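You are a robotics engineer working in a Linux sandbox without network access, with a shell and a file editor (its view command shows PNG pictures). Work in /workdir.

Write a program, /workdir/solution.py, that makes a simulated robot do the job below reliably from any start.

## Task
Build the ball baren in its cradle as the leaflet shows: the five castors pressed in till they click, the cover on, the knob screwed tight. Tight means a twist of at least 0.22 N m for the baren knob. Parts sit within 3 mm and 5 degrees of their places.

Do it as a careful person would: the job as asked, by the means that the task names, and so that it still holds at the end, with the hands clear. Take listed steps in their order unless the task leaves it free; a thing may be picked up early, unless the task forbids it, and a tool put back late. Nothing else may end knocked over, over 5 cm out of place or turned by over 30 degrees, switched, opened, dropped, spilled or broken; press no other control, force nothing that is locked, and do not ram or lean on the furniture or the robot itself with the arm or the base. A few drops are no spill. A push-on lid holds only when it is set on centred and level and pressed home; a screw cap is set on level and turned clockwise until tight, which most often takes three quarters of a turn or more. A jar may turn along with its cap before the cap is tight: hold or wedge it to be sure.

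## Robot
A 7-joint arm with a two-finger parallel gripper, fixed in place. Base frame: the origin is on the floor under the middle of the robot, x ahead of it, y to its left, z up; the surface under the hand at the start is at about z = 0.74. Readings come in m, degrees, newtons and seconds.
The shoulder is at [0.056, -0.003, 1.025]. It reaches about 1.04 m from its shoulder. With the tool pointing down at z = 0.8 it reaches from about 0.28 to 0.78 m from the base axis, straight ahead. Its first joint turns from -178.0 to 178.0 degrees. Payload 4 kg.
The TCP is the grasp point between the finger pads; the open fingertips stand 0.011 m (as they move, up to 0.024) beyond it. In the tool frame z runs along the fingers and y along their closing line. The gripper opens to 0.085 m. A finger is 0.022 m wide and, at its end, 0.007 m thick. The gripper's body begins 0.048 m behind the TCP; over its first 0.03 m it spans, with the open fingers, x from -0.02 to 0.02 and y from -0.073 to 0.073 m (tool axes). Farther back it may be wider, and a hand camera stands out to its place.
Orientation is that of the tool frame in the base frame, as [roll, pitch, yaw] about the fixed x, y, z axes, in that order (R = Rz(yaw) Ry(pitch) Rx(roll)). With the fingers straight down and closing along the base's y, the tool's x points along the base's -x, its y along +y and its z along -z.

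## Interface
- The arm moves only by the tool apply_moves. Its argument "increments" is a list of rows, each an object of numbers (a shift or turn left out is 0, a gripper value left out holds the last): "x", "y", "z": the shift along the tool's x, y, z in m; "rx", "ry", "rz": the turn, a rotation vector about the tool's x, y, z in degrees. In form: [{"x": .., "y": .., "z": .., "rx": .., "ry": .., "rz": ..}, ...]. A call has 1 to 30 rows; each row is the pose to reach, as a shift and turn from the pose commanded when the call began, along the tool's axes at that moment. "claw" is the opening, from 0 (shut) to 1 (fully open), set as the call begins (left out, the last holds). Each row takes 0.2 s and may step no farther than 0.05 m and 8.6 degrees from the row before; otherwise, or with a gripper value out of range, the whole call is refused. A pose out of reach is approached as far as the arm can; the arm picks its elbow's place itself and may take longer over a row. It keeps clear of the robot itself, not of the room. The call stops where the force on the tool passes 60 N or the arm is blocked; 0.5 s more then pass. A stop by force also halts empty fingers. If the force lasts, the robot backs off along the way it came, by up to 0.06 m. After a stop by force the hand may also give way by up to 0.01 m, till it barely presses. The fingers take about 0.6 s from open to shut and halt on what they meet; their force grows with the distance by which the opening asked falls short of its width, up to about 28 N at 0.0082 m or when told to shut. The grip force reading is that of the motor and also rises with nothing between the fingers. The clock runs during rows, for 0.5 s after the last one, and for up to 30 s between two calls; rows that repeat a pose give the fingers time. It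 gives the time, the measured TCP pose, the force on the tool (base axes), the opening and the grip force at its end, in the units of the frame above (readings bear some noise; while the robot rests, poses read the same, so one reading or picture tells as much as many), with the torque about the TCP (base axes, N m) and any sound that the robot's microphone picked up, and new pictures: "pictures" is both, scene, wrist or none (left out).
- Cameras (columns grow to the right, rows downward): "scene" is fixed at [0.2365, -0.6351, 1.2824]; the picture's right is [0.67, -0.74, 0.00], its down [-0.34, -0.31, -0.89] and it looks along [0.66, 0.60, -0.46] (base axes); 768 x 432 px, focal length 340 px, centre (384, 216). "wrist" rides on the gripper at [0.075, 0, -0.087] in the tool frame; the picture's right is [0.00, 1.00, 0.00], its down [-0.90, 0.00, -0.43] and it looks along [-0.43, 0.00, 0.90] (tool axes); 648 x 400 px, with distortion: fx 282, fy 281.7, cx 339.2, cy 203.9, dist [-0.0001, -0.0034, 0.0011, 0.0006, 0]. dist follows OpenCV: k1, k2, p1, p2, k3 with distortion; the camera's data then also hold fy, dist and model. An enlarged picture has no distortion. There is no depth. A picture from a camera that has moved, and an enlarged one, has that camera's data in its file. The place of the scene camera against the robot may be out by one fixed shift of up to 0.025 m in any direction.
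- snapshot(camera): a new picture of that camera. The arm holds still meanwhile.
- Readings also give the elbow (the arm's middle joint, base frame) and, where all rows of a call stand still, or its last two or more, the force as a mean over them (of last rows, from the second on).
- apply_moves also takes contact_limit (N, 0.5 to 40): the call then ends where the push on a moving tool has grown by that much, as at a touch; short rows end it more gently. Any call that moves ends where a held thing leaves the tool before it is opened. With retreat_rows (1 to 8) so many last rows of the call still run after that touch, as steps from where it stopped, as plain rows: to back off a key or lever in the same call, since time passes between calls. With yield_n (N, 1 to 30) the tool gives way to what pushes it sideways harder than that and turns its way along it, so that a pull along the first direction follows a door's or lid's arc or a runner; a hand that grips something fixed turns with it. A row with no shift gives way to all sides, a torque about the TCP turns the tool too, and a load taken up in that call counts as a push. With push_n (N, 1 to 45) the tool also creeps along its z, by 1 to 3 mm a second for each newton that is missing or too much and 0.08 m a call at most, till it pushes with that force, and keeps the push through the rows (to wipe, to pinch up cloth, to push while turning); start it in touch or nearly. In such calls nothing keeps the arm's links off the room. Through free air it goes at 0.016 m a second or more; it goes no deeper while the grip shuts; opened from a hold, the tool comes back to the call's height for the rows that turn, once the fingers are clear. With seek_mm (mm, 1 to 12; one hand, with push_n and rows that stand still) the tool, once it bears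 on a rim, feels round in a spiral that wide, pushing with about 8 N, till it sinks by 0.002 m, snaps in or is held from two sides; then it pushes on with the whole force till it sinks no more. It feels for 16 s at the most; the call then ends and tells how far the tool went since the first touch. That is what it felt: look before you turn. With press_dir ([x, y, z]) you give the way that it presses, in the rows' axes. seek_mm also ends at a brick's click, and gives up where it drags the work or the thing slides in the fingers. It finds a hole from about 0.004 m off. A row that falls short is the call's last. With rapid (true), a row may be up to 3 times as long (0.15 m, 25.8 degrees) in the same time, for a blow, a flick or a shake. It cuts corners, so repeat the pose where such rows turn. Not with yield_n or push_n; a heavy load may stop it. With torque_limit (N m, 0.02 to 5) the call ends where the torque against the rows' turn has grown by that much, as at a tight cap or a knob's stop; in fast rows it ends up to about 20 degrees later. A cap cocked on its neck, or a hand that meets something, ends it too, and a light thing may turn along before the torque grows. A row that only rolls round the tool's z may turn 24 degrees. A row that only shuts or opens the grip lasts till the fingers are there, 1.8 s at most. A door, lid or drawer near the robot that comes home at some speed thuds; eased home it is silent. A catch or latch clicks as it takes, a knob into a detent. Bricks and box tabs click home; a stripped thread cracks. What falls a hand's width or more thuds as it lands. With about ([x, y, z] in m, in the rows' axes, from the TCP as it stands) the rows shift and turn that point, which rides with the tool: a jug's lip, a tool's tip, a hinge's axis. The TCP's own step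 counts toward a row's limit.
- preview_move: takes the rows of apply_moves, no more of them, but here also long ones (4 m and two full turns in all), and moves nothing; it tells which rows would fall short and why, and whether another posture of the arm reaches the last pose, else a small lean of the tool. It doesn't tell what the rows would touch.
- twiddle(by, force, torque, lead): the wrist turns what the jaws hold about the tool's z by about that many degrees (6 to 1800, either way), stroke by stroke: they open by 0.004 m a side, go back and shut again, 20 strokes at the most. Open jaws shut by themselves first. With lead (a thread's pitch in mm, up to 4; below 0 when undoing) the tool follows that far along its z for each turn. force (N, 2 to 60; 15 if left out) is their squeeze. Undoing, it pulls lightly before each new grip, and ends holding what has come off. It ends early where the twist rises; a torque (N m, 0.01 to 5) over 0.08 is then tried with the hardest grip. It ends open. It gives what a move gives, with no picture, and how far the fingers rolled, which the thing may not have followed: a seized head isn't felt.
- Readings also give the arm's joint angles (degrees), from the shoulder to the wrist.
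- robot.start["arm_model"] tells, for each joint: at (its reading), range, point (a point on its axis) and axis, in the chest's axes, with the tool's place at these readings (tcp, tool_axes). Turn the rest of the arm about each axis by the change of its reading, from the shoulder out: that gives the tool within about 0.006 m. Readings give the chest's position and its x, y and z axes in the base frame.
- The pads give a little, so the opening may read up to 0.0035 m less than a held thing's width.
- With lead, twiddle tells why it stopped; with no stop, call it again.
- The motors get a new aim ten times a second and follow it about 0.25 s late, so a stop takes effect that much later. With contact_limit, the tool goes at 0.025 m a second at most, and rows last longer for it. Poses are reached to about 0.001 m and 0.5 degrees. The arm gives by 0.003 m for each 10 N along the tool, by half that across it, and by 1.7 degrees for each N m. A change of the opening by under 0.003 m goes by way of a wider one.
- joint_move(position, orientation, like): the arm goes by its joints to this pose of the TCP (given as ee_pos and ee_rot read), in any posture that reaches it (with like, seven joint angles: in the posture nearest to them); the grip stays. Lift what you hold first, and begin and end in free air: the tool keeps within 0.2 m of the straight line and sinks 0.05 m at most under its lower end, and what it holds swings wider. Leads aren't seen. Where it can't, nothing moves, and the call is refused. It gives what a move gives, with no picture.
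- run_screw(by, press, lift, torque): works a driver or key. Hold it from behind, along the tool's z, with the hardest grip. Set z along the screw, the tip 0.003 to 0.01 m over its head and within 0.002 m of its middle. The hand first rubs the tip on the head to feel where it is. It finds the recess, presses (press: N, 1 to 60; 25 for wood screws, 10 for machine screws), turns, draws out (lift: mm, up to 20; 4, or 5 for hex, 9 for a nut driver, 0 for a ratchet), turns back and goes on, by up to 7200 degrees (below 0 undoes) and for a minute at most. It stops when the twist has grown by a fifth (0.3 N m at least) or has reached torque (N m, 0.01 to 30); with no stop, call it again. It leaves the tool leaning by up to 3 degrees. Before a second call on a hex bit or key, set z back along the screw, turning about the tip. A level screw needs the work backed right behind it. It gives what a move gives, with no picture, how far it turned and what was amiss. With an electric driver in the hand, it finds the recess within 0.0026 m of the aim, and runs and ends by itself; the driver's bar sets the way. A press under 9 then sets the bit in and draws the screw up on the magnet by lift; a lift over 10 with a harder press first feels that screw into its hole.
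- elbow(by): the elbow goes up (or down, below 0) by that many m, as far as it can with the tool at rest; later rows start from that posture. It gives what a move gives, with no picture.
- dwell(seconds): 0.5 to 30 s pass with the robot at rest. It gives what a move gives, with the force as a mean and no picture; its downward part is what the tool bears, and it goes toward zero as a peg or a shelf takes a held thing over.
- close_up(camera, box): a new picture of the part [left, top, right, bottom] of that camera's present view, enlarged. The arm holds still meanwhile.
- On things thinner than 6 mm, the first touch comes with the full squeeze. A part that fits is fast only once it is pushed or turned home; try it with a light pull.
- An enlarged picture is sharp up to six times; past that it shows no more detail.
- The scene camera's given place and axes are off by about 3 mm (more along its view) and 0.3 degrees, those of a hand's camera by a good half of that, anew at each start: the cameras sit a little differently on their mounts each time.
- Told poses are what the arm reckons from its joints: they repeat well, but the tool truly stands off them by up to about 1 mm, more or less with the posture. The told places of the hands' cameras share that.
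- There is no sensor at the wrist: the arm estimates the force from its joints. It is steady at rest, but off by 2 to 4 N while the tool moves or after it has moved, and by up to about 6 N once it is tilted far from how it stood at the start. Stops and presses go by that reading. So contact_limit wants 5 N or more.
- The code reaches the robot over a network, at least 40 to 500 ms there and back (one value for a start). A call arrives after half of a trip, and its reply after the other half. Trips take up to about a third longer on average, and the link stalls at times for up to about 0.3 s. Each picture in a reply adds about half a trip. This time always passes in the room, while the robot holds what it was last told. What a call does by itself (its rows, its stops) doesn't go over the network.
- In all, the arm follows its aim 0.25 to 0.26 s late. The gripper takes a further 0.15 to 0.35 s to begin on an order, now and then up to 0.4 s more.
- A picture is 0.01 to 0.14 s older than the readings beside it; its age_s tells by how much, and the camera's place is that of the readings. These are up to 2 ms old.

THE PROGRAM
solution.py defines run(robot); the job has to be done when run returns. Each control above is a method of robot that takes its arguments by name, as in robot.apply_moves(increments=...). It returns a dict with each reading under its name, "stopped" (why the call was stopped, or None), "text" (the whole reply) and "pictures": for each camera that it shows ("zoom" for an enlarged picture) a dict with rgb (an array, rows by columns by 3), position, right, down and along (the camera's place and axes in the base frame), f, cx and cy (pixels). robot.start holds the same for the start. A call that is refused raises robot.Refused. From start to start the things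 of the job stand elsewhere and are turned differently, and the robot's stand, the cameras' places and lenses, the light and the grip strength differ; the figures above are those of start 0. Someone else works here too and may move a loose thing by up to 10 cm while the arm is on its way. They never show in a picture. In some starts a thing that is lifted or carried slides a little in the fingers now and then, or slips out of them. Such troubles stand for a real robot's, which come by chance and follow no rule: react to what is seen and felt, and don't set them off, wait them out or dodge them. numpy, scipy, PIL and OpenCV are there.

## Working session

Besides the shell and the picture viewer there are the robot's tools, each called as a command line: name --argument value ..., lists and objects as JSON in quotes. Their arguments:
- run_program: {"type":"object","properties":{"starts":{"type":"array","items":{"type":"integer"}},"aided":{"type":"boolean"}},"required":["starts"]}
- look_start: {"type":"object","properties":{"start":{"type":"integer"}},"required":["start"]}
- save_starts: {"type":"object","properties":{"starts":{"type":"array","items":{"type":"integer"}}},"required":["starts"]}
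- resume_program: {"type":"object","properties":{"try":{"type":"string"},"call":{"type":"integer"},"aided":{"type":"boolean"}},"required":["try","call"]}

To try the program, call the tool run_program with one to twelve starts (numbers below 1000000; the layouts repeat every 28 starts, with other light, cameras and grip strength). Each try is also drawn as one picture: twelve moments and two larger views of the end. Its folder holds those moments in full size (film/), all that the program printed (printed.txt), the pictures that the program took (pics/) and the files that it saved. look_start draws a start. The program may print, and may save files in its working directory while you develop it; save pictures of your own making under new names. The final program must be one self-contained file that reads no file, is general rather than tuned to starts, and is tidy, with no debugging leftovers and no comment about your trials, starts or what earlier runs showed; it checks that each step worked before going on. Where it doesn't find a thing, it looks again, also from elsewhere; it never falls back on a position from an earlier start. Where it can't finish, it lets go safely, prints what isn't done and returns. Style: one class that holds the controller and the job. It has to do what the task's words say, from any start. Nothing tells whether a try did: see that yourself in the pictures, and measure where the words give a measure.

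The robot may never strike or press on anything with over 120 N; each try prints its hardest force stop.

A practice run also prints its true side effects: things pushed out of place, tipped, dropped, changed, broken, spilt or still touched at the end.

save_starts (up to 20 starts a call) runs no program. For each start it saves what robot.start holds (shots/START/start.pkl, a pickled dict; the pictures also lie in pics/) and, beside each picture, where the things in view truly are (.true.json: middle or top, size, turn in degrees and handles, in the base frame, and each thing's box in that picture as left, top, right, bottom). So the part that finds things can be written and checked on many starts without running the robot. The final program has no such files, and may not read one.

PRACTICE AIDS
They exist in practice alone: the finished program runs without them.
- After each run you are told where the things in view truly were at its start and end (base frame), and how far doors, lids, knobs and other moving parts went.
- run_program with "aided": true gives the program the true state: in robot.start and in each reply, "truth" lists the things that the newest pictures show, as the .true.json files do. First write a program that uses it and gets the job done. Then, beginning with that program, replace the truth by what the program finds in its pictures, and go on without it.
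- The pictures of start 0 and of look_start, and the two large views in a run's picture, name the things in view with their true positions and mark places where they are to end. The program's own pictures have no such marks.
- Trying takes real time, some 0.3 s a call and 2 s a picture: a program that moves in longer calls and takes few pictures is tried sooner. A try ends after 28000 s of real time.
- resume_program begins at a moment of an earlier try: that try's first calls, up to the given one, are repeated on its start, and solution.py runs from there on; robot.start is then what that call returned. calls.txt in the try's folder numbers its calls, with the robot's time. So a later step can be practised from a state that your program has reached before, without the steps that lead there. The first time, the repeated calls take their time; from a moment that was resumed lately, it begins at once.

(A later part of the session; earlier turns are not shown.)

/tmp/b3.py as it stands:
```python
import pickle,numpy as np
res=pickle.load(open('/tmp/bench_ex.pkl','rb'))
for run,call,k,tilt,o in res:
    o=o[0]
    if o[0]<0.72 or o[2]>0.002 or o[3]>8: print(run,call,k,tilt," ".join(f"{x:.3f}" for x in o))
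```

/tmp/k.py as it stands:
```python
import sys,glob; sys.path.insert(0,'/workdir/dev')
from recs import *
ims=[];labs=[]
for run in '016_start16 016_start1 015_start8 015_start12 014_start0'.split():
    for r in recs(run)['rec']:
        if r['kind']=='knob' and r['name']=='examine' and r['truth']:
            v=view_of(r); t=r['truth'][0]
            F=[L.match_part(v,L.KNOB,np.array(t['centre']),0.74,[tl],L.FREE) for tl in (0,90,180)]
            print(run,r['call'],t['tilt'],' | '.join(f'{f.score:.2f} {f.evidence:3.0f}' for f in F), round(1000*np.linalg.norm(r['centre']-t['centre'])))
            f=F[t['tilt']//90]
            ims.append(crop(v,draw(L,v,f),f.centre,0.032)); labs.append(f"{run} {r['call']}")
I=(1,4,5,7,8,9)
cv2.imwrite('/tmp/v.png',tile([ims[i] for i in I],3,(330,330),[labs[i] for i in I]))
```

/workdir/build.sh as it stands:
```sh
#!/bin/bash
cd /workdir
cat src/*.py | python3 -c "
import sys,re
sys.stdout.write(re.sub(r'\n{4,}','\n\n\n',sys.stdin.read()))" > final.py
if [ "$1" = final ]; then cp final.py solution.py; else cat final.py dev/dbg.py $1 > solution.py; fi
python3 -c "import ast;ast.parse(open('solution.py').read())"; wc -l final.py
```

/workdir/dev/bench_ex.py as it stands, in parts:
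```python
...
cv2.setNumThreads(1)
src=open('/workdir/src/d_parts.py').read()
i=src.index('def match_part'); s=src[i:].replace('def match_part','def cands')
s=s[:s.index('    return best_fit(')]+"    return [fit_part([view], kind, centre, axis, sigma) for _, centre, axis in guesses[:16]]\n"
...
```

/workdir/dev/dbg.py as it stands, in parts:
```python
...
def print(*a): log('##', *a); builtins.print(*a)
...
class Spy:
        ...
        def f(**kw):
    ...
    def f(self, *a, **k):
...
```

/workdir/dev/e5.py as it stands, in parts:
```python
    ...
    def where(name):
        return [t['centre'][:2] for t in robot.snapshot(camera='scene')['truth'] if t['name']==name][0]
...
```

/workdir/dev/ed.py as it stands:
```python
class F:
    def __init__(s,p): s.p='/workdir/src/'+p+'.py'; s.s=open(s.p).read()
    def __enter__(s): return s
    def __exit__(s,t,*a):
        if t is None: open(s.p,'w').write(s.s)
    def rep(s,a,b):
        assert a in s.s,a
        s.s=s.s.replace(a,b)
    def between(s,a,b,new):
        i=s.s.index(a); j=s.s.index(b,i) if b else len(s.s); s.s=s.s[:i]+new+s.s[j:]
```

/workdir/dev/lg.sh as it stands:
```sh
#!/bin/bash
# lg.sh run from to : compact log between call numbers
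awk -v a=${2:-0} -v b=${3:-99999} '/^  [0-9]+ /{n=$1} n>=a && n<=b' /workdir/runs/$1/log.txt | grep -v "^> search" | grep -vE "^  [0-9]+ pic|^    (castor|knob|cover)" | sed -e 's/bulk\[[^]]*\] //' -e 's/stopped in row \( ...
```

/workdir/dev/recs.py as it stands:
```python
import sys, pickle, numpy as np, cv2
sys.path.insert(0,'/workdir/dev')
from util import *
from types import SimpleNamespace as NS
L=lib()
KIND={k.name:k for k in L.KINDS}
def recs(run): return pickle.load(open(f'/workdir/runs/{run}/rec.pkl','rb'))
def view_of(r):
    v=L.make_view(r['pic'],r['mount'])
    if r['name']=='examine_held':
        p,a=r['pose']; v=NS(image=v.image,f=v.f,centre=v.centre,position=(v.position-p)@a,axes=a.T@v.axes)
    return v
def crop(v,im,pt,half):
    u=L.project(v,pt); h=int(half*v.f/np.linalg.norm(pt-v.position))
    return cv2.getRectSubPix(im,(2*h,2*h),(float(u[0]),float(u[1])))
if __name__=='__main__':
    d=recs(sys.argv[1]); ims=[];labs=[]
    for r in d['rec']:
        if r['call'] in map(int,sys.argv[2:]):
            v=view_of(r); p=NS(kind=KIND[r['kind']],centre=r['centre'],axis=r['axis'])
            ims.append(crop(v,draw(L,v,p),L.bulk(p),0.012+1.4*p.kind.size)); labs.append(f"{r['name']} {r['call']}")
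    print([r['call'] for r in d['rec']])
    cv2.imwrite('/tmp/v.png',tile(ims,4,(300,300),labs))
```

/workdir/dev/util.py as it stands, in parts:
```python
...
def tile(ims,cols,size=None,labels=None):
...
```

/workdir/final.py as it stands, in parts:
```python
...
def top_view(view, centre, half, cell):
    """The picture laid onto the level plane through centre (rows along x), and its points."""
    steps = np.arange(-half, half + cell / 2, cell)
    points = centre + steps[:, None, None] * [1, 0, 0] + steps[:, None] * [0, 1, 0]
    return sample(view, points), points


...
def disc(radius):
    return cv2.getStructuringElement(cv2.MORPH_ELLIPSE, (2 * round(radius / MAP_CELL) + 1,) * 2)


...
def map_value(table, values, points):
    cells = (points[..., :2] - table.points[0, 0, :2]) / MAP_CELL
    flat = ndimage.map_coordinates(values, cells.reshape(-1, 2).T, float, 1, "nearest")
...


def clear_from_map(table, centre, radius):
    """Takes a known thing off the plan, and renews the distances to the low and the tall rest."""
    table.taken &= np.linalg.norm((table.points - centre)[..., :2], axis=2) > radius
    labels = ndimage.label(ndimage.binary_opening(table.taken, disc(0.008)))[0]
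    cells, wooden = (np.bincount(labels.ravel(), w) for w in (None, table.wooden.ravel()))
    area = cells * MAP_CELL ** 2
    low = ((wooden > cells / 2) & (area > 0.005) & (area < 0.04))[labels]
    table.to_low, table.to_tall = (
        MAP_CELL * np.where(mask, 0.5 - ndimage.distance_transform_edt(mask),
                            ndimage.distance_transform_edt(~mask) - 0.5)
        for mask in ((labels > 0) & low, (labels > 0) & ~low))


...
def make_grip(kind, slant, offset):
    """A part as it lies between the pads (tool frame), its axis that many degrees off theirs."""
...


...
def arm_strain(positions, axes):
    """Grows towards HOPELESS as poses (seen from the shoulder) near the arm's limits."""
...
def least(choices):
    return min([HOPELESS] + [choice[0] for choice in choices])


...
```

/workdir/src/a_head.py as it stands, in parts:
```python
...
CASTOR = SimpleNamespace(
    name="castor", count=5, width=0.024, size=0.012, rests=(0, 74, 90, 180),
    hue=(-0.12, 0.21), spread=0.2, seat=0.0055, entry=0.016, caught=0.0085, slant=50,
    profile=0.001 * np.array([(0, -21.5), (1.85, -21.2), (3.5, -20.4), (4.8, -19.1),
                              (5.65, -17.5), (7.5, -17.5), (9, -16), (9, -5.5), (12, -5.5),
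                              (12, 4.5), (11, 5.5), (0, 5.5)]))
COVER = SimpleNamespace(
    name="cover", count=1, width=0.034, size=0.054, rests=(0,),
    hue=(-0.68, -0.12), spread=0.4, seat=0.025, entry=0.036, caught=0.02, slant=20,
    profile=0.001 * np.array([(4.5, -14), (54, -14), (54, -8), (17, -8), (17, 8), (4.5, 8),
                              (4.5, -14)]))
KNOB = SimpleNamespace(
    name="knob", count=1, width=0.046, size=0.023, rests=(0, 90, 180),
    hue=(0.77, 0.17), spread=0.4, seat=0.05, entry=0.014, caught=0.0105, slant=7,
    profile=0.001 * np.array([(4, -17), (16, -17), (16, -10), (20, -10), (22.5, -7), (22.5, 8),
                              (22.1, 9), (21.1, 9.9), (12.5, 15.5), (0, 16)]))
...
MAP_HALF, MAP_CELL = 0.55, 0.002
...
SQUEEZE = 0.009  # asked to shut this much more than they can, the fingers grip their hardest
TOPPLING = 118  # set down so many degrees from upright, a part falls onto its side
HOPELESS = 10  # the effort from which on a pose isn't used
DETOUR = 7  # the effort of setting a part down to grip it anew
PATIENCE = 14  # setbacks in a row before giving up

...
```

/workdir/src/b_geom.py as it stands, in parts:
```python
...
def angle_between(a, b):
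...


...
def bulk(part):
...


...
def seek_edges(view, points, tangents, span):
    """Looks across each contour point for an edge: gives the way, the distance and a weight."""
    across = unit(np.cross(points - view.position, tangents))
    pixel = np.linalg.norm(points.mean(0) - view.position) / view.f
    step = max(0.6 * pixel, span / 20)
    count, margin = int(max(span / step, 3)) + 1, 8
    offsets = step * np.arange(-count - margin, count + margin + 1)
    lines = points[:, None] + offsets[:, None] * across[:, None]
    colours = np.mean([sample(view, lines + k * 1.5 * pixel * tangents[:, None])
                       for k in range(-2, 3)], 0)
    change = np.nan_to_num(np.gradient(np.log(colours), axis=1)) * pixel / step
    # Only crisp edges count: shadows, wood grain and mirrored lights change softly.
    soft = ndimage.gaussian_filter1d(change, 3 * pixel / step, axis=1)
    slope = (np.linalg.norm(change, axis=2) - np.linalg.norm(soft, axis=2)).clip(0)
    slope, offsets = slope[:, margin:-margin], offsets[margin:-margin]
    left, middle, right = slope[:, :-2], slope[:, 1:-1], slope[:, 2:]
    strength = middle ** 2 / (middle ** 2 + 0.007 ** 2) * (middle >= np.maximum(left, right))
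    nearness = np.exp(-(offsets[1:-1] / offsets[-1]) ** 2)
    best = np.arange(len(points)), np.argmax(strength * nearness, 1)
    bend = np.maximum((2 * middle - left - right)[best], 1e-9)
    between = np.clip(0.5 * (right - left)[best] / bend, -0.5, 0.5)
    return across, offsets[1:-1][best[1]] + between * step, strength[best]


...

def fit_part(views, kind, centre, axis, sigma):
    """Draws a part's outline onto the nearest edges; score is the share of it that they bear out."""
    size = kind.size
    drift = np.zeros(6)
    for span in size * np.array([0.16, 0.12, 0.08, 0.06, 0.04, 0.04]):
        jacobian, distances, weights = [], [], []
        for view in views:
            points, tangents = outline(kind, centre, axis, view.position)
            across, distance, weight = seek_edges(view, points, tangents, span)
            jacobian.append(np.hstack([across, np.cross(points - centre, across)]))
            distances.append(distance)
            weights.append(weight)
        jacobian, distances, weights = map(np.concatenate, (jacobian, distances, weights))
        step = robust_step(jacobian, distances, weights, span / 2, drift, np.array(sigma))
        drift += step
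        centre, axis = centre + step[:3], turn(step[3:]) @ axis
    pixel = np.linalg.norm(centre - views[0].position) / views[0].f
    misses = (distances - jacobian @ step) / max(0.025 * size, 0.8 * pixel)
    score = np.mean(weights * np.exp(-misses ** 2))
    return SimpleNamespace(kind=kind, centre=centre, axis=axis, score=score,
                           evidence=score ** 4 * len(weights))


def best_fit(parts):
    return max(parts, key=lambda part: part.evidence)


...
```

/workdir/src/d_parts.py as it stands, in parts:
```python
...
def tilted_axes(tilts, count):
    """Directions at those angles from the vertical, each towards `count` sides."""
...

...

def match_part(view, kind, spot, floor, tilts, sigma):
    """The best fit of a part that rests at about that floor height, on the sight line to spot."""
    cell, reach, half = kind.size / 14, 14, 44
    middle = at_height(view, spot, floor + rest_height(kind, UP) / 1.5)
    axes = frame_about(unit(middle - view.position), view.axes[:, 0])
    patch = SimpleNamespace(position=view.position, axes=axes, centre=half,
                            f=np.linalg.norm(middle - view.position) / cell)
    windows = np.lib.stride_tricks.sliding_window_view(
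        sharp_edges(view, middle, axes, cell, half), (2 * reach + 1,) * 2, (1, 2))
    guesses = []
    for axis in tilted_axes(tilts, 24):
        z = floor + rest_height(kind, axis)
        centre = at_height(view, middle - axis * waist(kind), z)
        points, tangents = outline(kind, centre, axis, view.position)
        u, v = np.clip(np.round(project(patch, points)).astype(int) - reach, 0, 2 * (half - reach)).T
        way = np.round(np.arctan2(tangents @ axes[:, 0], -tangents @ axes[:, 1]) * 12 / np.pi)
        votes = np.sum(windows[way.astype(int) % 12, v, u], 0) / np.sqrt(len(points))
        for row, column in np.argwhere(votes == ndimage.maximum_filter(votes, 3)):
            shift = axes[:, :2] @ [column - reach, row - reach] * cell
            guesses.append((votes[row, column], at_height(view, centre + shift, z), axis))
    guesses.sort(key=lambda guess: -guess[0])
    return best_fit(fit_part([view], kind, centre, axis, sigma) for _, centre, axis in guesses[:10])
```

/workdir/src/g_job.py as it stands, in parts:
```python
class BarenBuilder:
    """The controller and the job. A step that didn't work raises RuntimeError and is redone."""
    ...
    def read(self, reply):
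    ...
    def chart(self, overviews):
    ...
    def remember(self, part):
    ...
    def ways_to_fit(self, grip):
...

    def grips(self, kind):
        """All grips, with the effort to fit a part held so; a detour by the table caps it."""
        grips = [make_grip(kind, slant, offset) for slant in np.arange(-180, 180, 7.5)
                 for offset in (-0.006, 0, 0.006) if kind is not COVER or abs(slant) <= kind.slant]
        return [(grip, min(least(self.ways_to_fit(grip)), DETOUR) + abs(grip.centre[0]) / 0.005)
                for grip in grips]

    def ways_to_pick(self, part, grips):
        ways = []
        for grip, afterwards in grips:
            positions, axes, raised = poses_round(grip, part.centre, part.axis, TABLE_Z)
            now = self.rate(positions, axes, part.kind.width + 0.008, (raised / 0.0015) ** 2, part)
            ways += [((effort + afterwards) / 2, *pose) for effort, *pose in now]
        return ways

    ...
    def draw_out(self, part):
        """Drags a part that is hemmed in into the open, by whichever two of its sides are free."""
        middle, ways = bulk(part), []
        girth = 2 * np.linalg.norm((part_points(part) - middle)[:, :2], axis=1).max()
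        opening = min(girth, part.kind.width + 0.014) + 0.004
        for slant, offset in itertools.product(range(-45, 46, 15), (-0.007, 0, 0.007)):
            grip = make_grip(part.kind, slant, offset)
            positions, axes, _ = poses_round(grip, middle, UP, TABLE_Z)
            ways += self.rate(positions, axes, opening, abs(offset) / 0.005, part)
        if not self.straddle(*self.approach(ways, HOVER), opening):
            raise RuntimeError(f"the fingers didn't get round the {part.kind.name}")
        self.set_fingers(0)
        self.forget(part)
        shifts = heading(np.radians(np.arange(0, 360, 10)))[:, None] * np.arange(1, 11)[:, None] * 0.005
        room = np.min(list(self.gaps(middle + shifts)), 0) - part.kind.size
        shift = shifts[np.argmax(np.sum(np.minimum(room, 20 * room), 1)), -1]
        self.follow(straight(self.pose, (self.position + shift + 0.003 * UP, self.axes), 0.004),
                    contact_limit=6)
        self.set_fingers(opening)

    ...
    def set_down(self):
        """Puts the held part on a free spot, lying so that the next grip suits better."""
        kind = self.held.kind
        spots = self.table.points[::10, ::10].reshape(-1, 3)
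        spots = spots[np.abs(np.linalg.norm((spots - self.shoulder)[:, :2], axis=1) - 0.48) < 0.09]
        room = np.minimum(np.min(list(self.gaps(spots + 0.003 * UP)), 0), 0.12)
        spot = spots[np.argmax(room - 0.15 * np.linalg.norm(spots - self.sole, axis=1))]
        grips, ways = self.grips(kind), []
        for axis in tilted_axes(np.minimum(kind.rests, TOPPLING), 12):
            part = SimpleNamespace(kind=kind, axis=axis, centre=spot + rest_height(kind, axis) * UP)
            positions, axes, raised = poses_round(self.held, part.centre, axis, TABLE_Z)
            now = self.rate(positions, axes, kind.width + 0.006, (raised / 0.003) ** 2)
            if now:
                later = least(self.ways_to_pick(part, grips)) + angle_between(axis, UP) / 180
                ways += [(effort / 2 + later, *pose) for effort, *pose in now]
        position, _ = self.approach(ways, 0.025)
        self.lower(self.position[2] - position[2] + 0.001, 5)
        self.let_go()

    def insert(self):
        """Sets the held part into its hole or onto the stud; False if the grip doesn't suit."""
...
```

```bash
cd /workdir && cat > /tmp/e8.py <<'EOF'
import sys; sys.path.insert(0,'dev')
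from ed import F
with F('a_head') as f:
    f.between("    profile=0.001 * np.array([(4, -17)", "KINDS =", """    profile=0.001 * np.array([(4.2, -17), (16, -17), (16, -13.3), (22.5, -7), (22.5, 8),
                              (22.1, 9), (21.1, 9.9), (12.5, 15.5), (0, 16)]))
""")
    f.between("TOPPLING =", "HOPELESS", "")
    f.rep("#   hue  ", "#   topples  the greatest such angle at which one is let go without it ending upside down\n#   hue  ")
    f.rep("rests=(0, 74, 90, 180),", "rests=(0, 74, 90, 180), topples=115,")
    f.rep("rests=(0,),", "rests=(0,), topples=45,")
    f.rep("rests=(0, 90, 180),", "rests=(0, 90, 180), topples=97,")
with F('g_job') as f:
    f.rep("np.minimum(kind.rests, TOPPLING)","np.minimum(kind.rests, kind.topples)")
    f.between("    def grips(self, kind):", "    def ways_to_pick", '''    def grips(self, kind):
        """All grips, with the effort to fit a part held so, be it with a detour by the table."""
        grips = []
        for slant, offset in itertools.product(np.arange(-180, 180, 7.5), (-0.006, 0, 0.006)):
            if kind is not COVER or abs(slant) <= kind.slant:
                grip = make_grip(kind, slant, offset)
                detour = DETOUR + max(abs(slant) - kind.topples - 45, 0) / 10
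                grips.append((grip, min(least(self.ways_to_fit(grip)), detour) + abs(offset) / 0.005))
        return grips

''')
    f.rep("""        shift = shifts[np.argmax(np.sum(np.minimum(room, 20 * room), 1)), -1]
""","""        strain = arm_strain(self.position + shifts[:, -1] - self.shoulder, self.axes[None])
        shift = shifts[np.argmax(np.sum(np.minimum(room, 20 * room), 1) - 0.05 * strain), -1]
""")
with F('f_hand') as f:
    f.rep("return min([HOPELESS] + [choice[0] for choice in choices])","return min([2 * HOPELESS] + [choice[0] for choice in choices])")
EOF
python3 /tmp/e8.py; python3 /tmp/k.py | awk '{print $2,$3,$5,$8,$11}' | paste - - - -
cat > dev/mapview.py <<'EOF'
import sys; sys.path.insert(0,'/workdir/dev')
from recs import *
def builder(run):
    d=recs(run); b=L.BarenBuilder(NS(start=d['start'])); b.sole=d['sole']; b.mount=d['mount']; b.holes=d['holes']
    views=b.chart(d['overviews'])
    return d,b,views
if __name__=='__main__':
  ims=[]
  for run in sys.argv[1:]:
    d,b,views=builder(run)
    seen=[]
    for r in d['rec']:
        if r['name']=='examine_held': break
        if r['truth'] and np.linalg.norm((r['truth'][0]['centre']-r['centre'])[:2])<0.02: b.remember(NS(kind=KIND[r['kind']],centre=r['centre'],axis=r['axis']))
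    c=np.append(b.sole[:2],0.76); T=[L.top_view(v,c,0.3,0.001) for v in views]
    import warnings; warnings.simplefilter('ignore')
    im=np.nan_to_num(np.nanmedian([t[0] for t in T],0)); im=np.clip(im-20,0,255).astype(np.uint8)[:,:,::-1].copy()
    for m,col in ((b.table.to_low,(0,255,0)),(b.table.to_tall,(0,0,255))):
        k=(L.map_value(b.table,m,T[0][1])<0).astype(np.uint8)
        cv2.drawContours(im,cv2.findContours(k,cv2.RETR_LIST,cv2.CHAIN_APPROX_NONE)[0],-1,col,1)
    ims.append(im[::-1,::-1])
  cv2.imwrite('/tmp/v.png',tile(ims,2))
EOF
python3 dev/mapview.py 016_start16 016_start17
```

```text
71 0 48 22 46	288 0 41 25 35	293 0 47 27 42	298 0 43 26 48
311 180 48 31 119	315 180 34 26 112	333 180 48 25 111	337 180 42 22 119
353 180 28 25 97	358 180 44 27 123	363 180 44 23 112	378 180 15 23 73
383 180 38 36 112	388 180 40 20 122	405 180 19 24 83	410 180 42 28 111
62 0 48 12 27	223 0 26 16 19	230 0 48 9 26	234 0 53 13 31
68 0 47 13 20	240 0 39 16 18	248 0 39 13 13	267 0 48 4 12
276 0 49 5 13	63 0 48 15 33	67 0 23 8 7	319 0 35 10 9
342 90 1 44 2	346 90 5 66 4		
```

View /tmp/v.png

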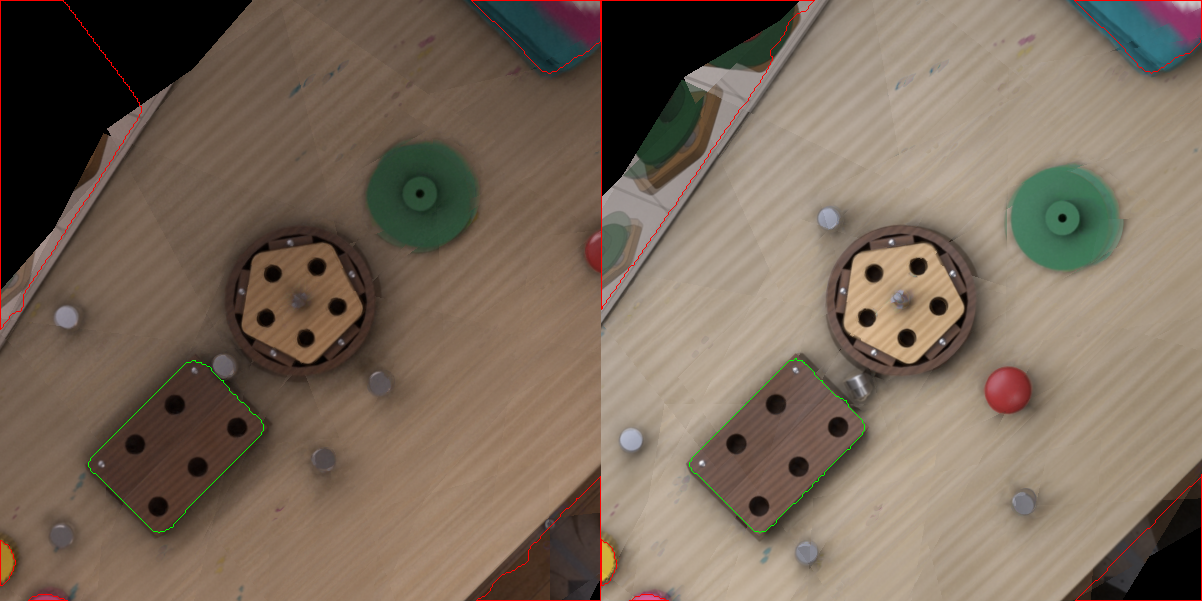

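```bash
cd /workdir && cat > /tmp/e9.py <<'EOF'
import sys; sys.path.insert(0,'dev')
from ed import F
with F('b_geom') as f:
    f.rep("score ** 4","score ** 6")
with F('e_map') as f:
    f.between("    low = ((wooden > cells / 2)", None, """    racks = np.flatnonzero((wooden > cells / 2) & (area > 0.005) & (area < 0.04))
    low, tall = np.zeros(labels.shape, np.uint8), (labels > 0) & ~np.isin(labels, racks)
    for label in racks:
        rack = (labels == label).astype(np.uint8)
        corners = cv2.boxPoints(cv2.minAreaRect(cv2.findNonZero(rack))).round().astype(np.int32)
        low |= cv2.fillConvexPoly(0 * rack, corners, 1) & cv2.dilate(rack, disc(0.008))
    table.to_low, table.to_tall = (
        MAP_CELL * np.where(mask, 0.5 - ndimage.distance_transform_edt(mask),
                            ndimage.distance_transform_edt(~mask) - 0.5) for mask in (low > 0, tall))


""")
with F('a_head') as f:
    f.rep("PATIENCE = 14","PATIENCE = 24")
EOF
python3 /tmp/e9.py; python3 dev/mapview.py 016_start16 016_start17; OMP_NUM_THREADS=1 python3 dev/bench_ex.py 015_start12 016_start{12,10,14,17,23,25,4,11,15,16,1,2}; python3 /tmp/b3.py
```

```text
243
015_start12 275 castor 90 0.621 138.000 0.006 3.982 0.670 0.739 0.069
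015_start12 287 castor 90 0.726 138.000 0.007 1.551 0.746 -0.666 -0.027
015_start12 316 castor 90 0.630 138.000 0.006 4.309 -0.754 0.653 0.075
015_start12 324 castor 90 0.649 151.000 0.004 0.003 -0.689 -0.725 -0.000
015_start12 332 castor 90 0.632 151.000 0.007 4.119 0.723 -0.687 -0.072
016_start25 82 castor 90 0.755 138.000 0.003 0.839 -0.696 0.718 0.015
016_start25 88 castor 0 0.940 105.000 0.002 5.250 0.058 0.071 0.996
016_start2 85 castor 0 0.925 105.000 0.003 5.754 0.097 -0.024 0.995
```

View /tmp/v.png

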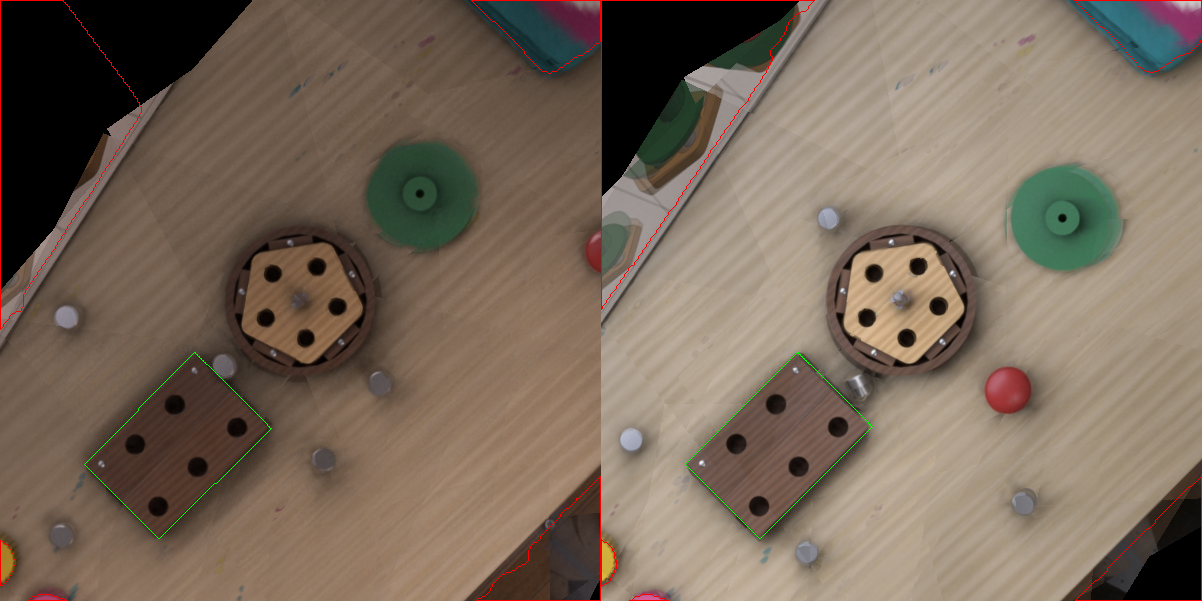

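```bash
cd /workdir && cat > /tmp/k5.py <<'EOF'
import sys; sys.path.insert(0,'/workdir/dev')
from recs import *
src=open('/workdir/src/d_parts.py').read()
s=src[src.index('def match_part'):].replace('def match_part','def cands'); s=s[:s.index('    return best_fit')]+"    return guesses\n"
exec(s,L.ns)
for r in recs('015_start12')['rec']:
    if r['call'] in (275,316):
        v=view_of(r); p=L.fit_part([v],L.CASTOR,r['centre'],r['axis'],L.RESTING); print(p.score,p.centre,p.axis)
        g=L.ns['cands'](v,L.CASTOR,L.bulk(p),0.74,L.CASTOR.rests,L.FREE)
        for i,(vo,c,a) in enumerate(g[:400]):
            if i<5 or (np.linalg.norm(c-p.centre)<0.003 and a@p.axis>0.98):
                f=L.fit_part([v],L.CASTOR,c,a,L.FREE)
                print(i,round(vo,2),(1000*(c-p.centre)).round(1),round(L.angle_between(a,p.axis)),round(f.score,2))
EOF
python3 /tmp/k5.py
```

```text
0.8981903076333329 [0.53383675 0.50150967 0.75200091] [ 7.51027381e-01 -6.60271044e-01  1.47215690e-04]
0 0.77 [ 0.3 -1.  -0. ] 4 0.72
1 0.75 [-2.2  4.8 -0. ] 94 0.55
2 0.72 [-10.9   5.5  -0. ] 176 0.63
3 0.72 [-1.2 20.1 -0. ] 86 0.57
4 0.71 [ 3.8 15.4 -0. ] 86 0.6
55 0.42 [ 1.6  1.9 -0. ] 11 0.5
94 0.37 [ 1.  0. -0.] 11 0.53
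305 0.26 [-0.7 -1.8 -0. ] 11 0.46
0.8433824733366327 [0.5336799  0.50164752 0.75199921] [ 7.50483750e-01 -6.60888767e-01  4.22976214e-04]
0 0.79 [-5.6 10.   0. ] 176 0.5
1 0.75 [ 0.3 -1.   0. ] 4 0.61
2 0.69 [-4.5 -4.9  0. ] 4 0.7
3 0.67 [-7.4 -8.   0. ] 4 0.6
4 0.64 [-6.   1.7  0. ] 101 0.51
271 0.28 [ 0.4 -0.6  0. ] 11 0.49
328 0.26 [1.6 1.9 0. ] 11 0.5
384 0.25 [-1.5  1.1  0. ] 11 0.51
```

```bash
cd /workdir && cat > /tmp/k6.py <<'EOF'
import sys; sys.path.insert(0,'/workdir/dev')
from recs import *
src=open('/workdir/src/d_parts.py').read()
s=src[src.index('def match_part'):].replace('def match_part','def cands'); s=s[:s.index('    return best_fit')]+"    return guesses\n"
exec(s,L.ns)
src=open('/workdir/src/b_geom.py').read()
s=src[src.index('def fit_part'):src.index('def best_fit')].replace('def fit_part(views, kind, centre, axis, sigma)','def fit2(views, kind, centre, axis, sigma, spans, k=2)').replace('[0.16, 0.12, 0.08, 0.06, 0.04, 0.04]','spans').replace('span / 2','span / k')
exec(s,L.ns); fit2=L.ns['fit2']
D=[]
for run in '015_start12 016_start25 016_start10 015_start3'.split():
  for r in recs(run)['rec']:
    if r['name']=='examine' and r['kind']=='castor' and r['truth'] and 50<r['truth'][0]['tilt']<100:
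        v=view_of(r); p=L.fit_part([v],L.CASTOR,r['centre'],r['axis'],L.RESTING)
        if p.score<0.68: continue
        g=L.ns['cands'](v,L.CASTOR,L.bulk(p),0.74,L.CASTOR.rests,L.FREE)
        _,c,a=next(x for x in g if np.linalg.norm(x[1]-p.centre)<0.003 and x[2]@p.axis>0.98)
        D.append((v,p,c,a))
A=[0.16,0.12,0.08,0.06,0.04,0.04]
MID=(0.02,0.02,0.002,0.03,0.03,0.5)
for name,sig,spans,k in [('free',L.FREE,A,2),('rest',L.RESTING,A,2),('mid',MID,A,2),('free k1',L.FREE,A,1),('free long',L.FREE,[.16,.14,.12,.1,.1,.08,.08,.06,.04],2),('free small',L.FREE,[.1,.1,.08,.06,.04,.04],2),('free small k1',L.FREE,[.1,.1,.08,.06,.04,.04],1),('rest k1',L.RESTING,A,1),('free .2',L.FREE,[.22,.16,.12,.08,.06,.04],2),('free k4',L.FREE,A,4)]:
    d=np.array([fit2([v],L.CASTOR,c,a,sig,spans,k).score-p.score for v,p,c,a in D])
    print(name,len(d),np.sort(d)[:9].round(2),d.mean().round(3))
EOF
python3 /tmp/k6.py
```

```text
free 36 [-0.25 -0.23 -0.18 -0.16 -0.11 -0.01 -0.   -0.    0.  ] -0.006
rest 36 [-0.34 -0.29 -0.   -0.   -0.   -0.   -0.   -0.   -0.  ] -0.013
mid 36 [-0.28 -0.13 -0.04 -0.04 -0.01 -0.   -0.    0.    0.  ] 0.006
free k1 36 [-0.29 -0.18 -0.12 -0.12 -0.05 -0.04 -0.02 -0.01 -0.  ] -0.004
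free long 36 [-0.14 -0.11 -0.09 -0.02 -0.02 -0.   -0.   -0.   -0.  ] 0.009
free small 36 [-0.43 -0.4  -0.38 -0.32 -0.31 -0.25 -0.05 -0.02 -0.  ] -0.041
free small k1 36 [-0.36 -0.28 -0.27 -0.21 -0.19 -0.19 -0.02 -0.01 -0.01] -0.024
rest k1 36 [-0.35 -0.02 -0.01 -0.01 -0.   -0.   -0.   -0.   -0.  ] -0.006
free .2 36 [-0.14 -0.1  -0.04 -0.02 -0.02 -0.02 -0.   -0.   -0.  ] 0.01
free k4 36 [-0.41 -0.4  -0.37 -0.37 -0.34 -0.33 -0.01 -0.01 -0.  ] -0.045
```

```bash
cd /workdir && cat > /tmp/e10.py <<'EOF'
import sys; sys.path.insert(0,'dev')
from ed import F
with F('b_geom') as f:
    f.rep("size * np.array([0.16, 0.12, 0.08, 0.06, 0.04, 0.04])","size * np.array([0.2, 0.16, 0.13, 0.1, 0.08, 0.06, 0.04, 0.04])")
with F('d_parts') as f:
    f.rep("tilted_axes(tilts, 24)","tilted_axes(tilts, 40)")
EOF
python3 /tmp/e10.py; time OMP_NUM_THREADS=1 python3 dev/bench_ex.py 015_start{12,3} 016_start{12,10,14,17,23,25,4,11,15,16,1,2}; python3 /tmp/b3.py; for s in 11 17 25 10; do echo "== $s"; W=130 dev/lg.sh 016_start$s 75 400 | grep -E -A3 "^##" | grep -E "^##|->|truth" ; done | head -0; grep -h -A3 "^> examine_held" runs/016_start*/log.txt | grep -E "truth" | awk '{print $5}' | sort -n | uniq -c | paste -s; grep -c seek runs/016_start*/log.txt | paste -s
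```

```text
267
015_start3 90 castor 0 0.719 142.000 0.000 0.335 0.002 -0.005 1.000
015_start3 229 castor 74 0.719 148.000 0.001 0.059 -0.417 -0.866 0.277
016_start12 181 castor 90 0.713 138.000 0.009 2.282 0.741 -0.671 -0.040
016_start25 82 castor 90 0.755 138.000 0.003 0.841 -0.696 0.718 0.015
016_start25 88 castor 0 0.948 105.000 0.002 5.288 0.059 0.070 0.996
016_start16 139 castor 0 0.845 109.000 0.002 4.304 -0.053 0.053 0.997
016_start2 85 castor 0 0.929 105.000 0.003 5.736 0.097 -0.024 0.995
     53 0	     29 1	      2 2
runs/016_start1/log.txt:0	runs/016_start10/log.txt:2	runs/016_start11/log.txt:1	runs/016_start12/log.txt:0	runs/016_start14/log.txt:1	runs/016_start15/log.txt:0	runs/016_start16/log.txt:1	runs/016_start17/log.txt:1	runs/016_start2/log.txt:2	runs/016_start23/log.txt:3	runs/016_start25/log.txt:1	runs/016_start4/log.txt:2
real	1m7.152s
user	2m8.295s
sys	0m1.017s
```

```bash
cd /workdir && grep -h -B1 seek runs/016_start{2,4,23}/log.txt | sed -e 's/ e\[[^]]*\]\[[^]]*\]//' -e 's/ j\[[^]]*\]//' -e 's/apply_m incre=//' -e 's/stopped in row \([0-9]*\): the force[^|]*/STOP\1 /' -e 's/push_=10 seek_=4 press=..//' | grep -v "^--" | cut -c1-200; ./build.sh
```

```text
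  125 15 conta=7 t195.5 p[0.6060 -0.2381 0.8022] F[-0 2 1] Mz-0.01 o0.024 STOP10 
  126 1  t197.9 p[0.6062 -0.2381 0.7917] F[1 2 2] Mz0.3 o0.024 the tool went since the first touch: [0.0002, 0.0005, -0.0008] | heard: snap | stopped in row 1: it sank and bears again, or is held from
  171 15 conta=7 t285.0 p[0.5631 -0.2238 0.8013] F[0 1 1] Mz0.03 o0.0236 STOP10 
  172 1  t287.4 p[0.5633 -0.2239 0.7914] F[0 1 2] Mz0.19 o0.0236 the tool went since the first touch: [-0.0004, -0.0004, -0.0007] | heard: snap | stopped in row 1: it sank and bears again, or is held 
  143 13 conta=7 t228.0 p[0.4895 0.4372 0.8034] F[0 0 1] Mz0.05 o0.024 STOP9 
  144 1  t235.6 p[0.4915 0.4349 0.7915] F[-0 2 0] Mz0.12 o0.024 the tool went since the first touch: [0.0019, -0.0027, -0.0117] | heard: snap | stopped in row 1: it sank and bears again, or is held fr
  194 10 conta=7 t332.1 p[0.4468 0.4082 0.8010] F[1 -1 2] Mz0.36 o0.024 STOP8 
  195 1  t336.6 p[0.4476 0.4064 0.7920] F[1 -0 2] Mz0.26 o0.024 the tool went since the first touch: [-0.0001, -0.0025, -0.0088] | stopped in row 1: it sank and bears again, or is held from two sides;
  98 15 conta=7 t136.9 p[0.6343 -0.0507 0.8024] F[-0 1 -1] Mz0.09 o0.0237 STOP11 
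  99 1  t139.5 p[0.6335 -0.0507 0.7918] F[0 0 -1] Mz0.07 o0.0237 the tool went since the first touch: [-0.0005, 0.0003, -0.0007] | heard: snap | stopped in row 1: it sank and bears again, or is held f
  148 15 conta=7 t229.0 p[0.6076 -0.0130 0.8029] F[1 -1 1] Mz0.02 o0.024 STOP11 
  149 1  t231.5 p[0.6076 -0.0130 0.7923] F[-1 0 1] Mz0.08 o0.024 the tool went since the first touch: [-0.0004, 0.0001, -0.0009] | heard: snap | stopped in row 1: it sank and bears again, or is held f
  173 14 conta=7 t271.4 p[0.5625 -0.0729 0.8017] F[-1 1 1] Mz-0.16 o0.0237 STOP11 
  174 1  t273.7 p[0.5620 -0.0731 0.7914] F[1 1 -0] Mz0.21 o0.0237 the tool went since the first touch: [-0.0006, 0.0002, -0.0008] | heard: snap | stopped in row 1: it sank and bears again, or is held 
1199 final.py
```

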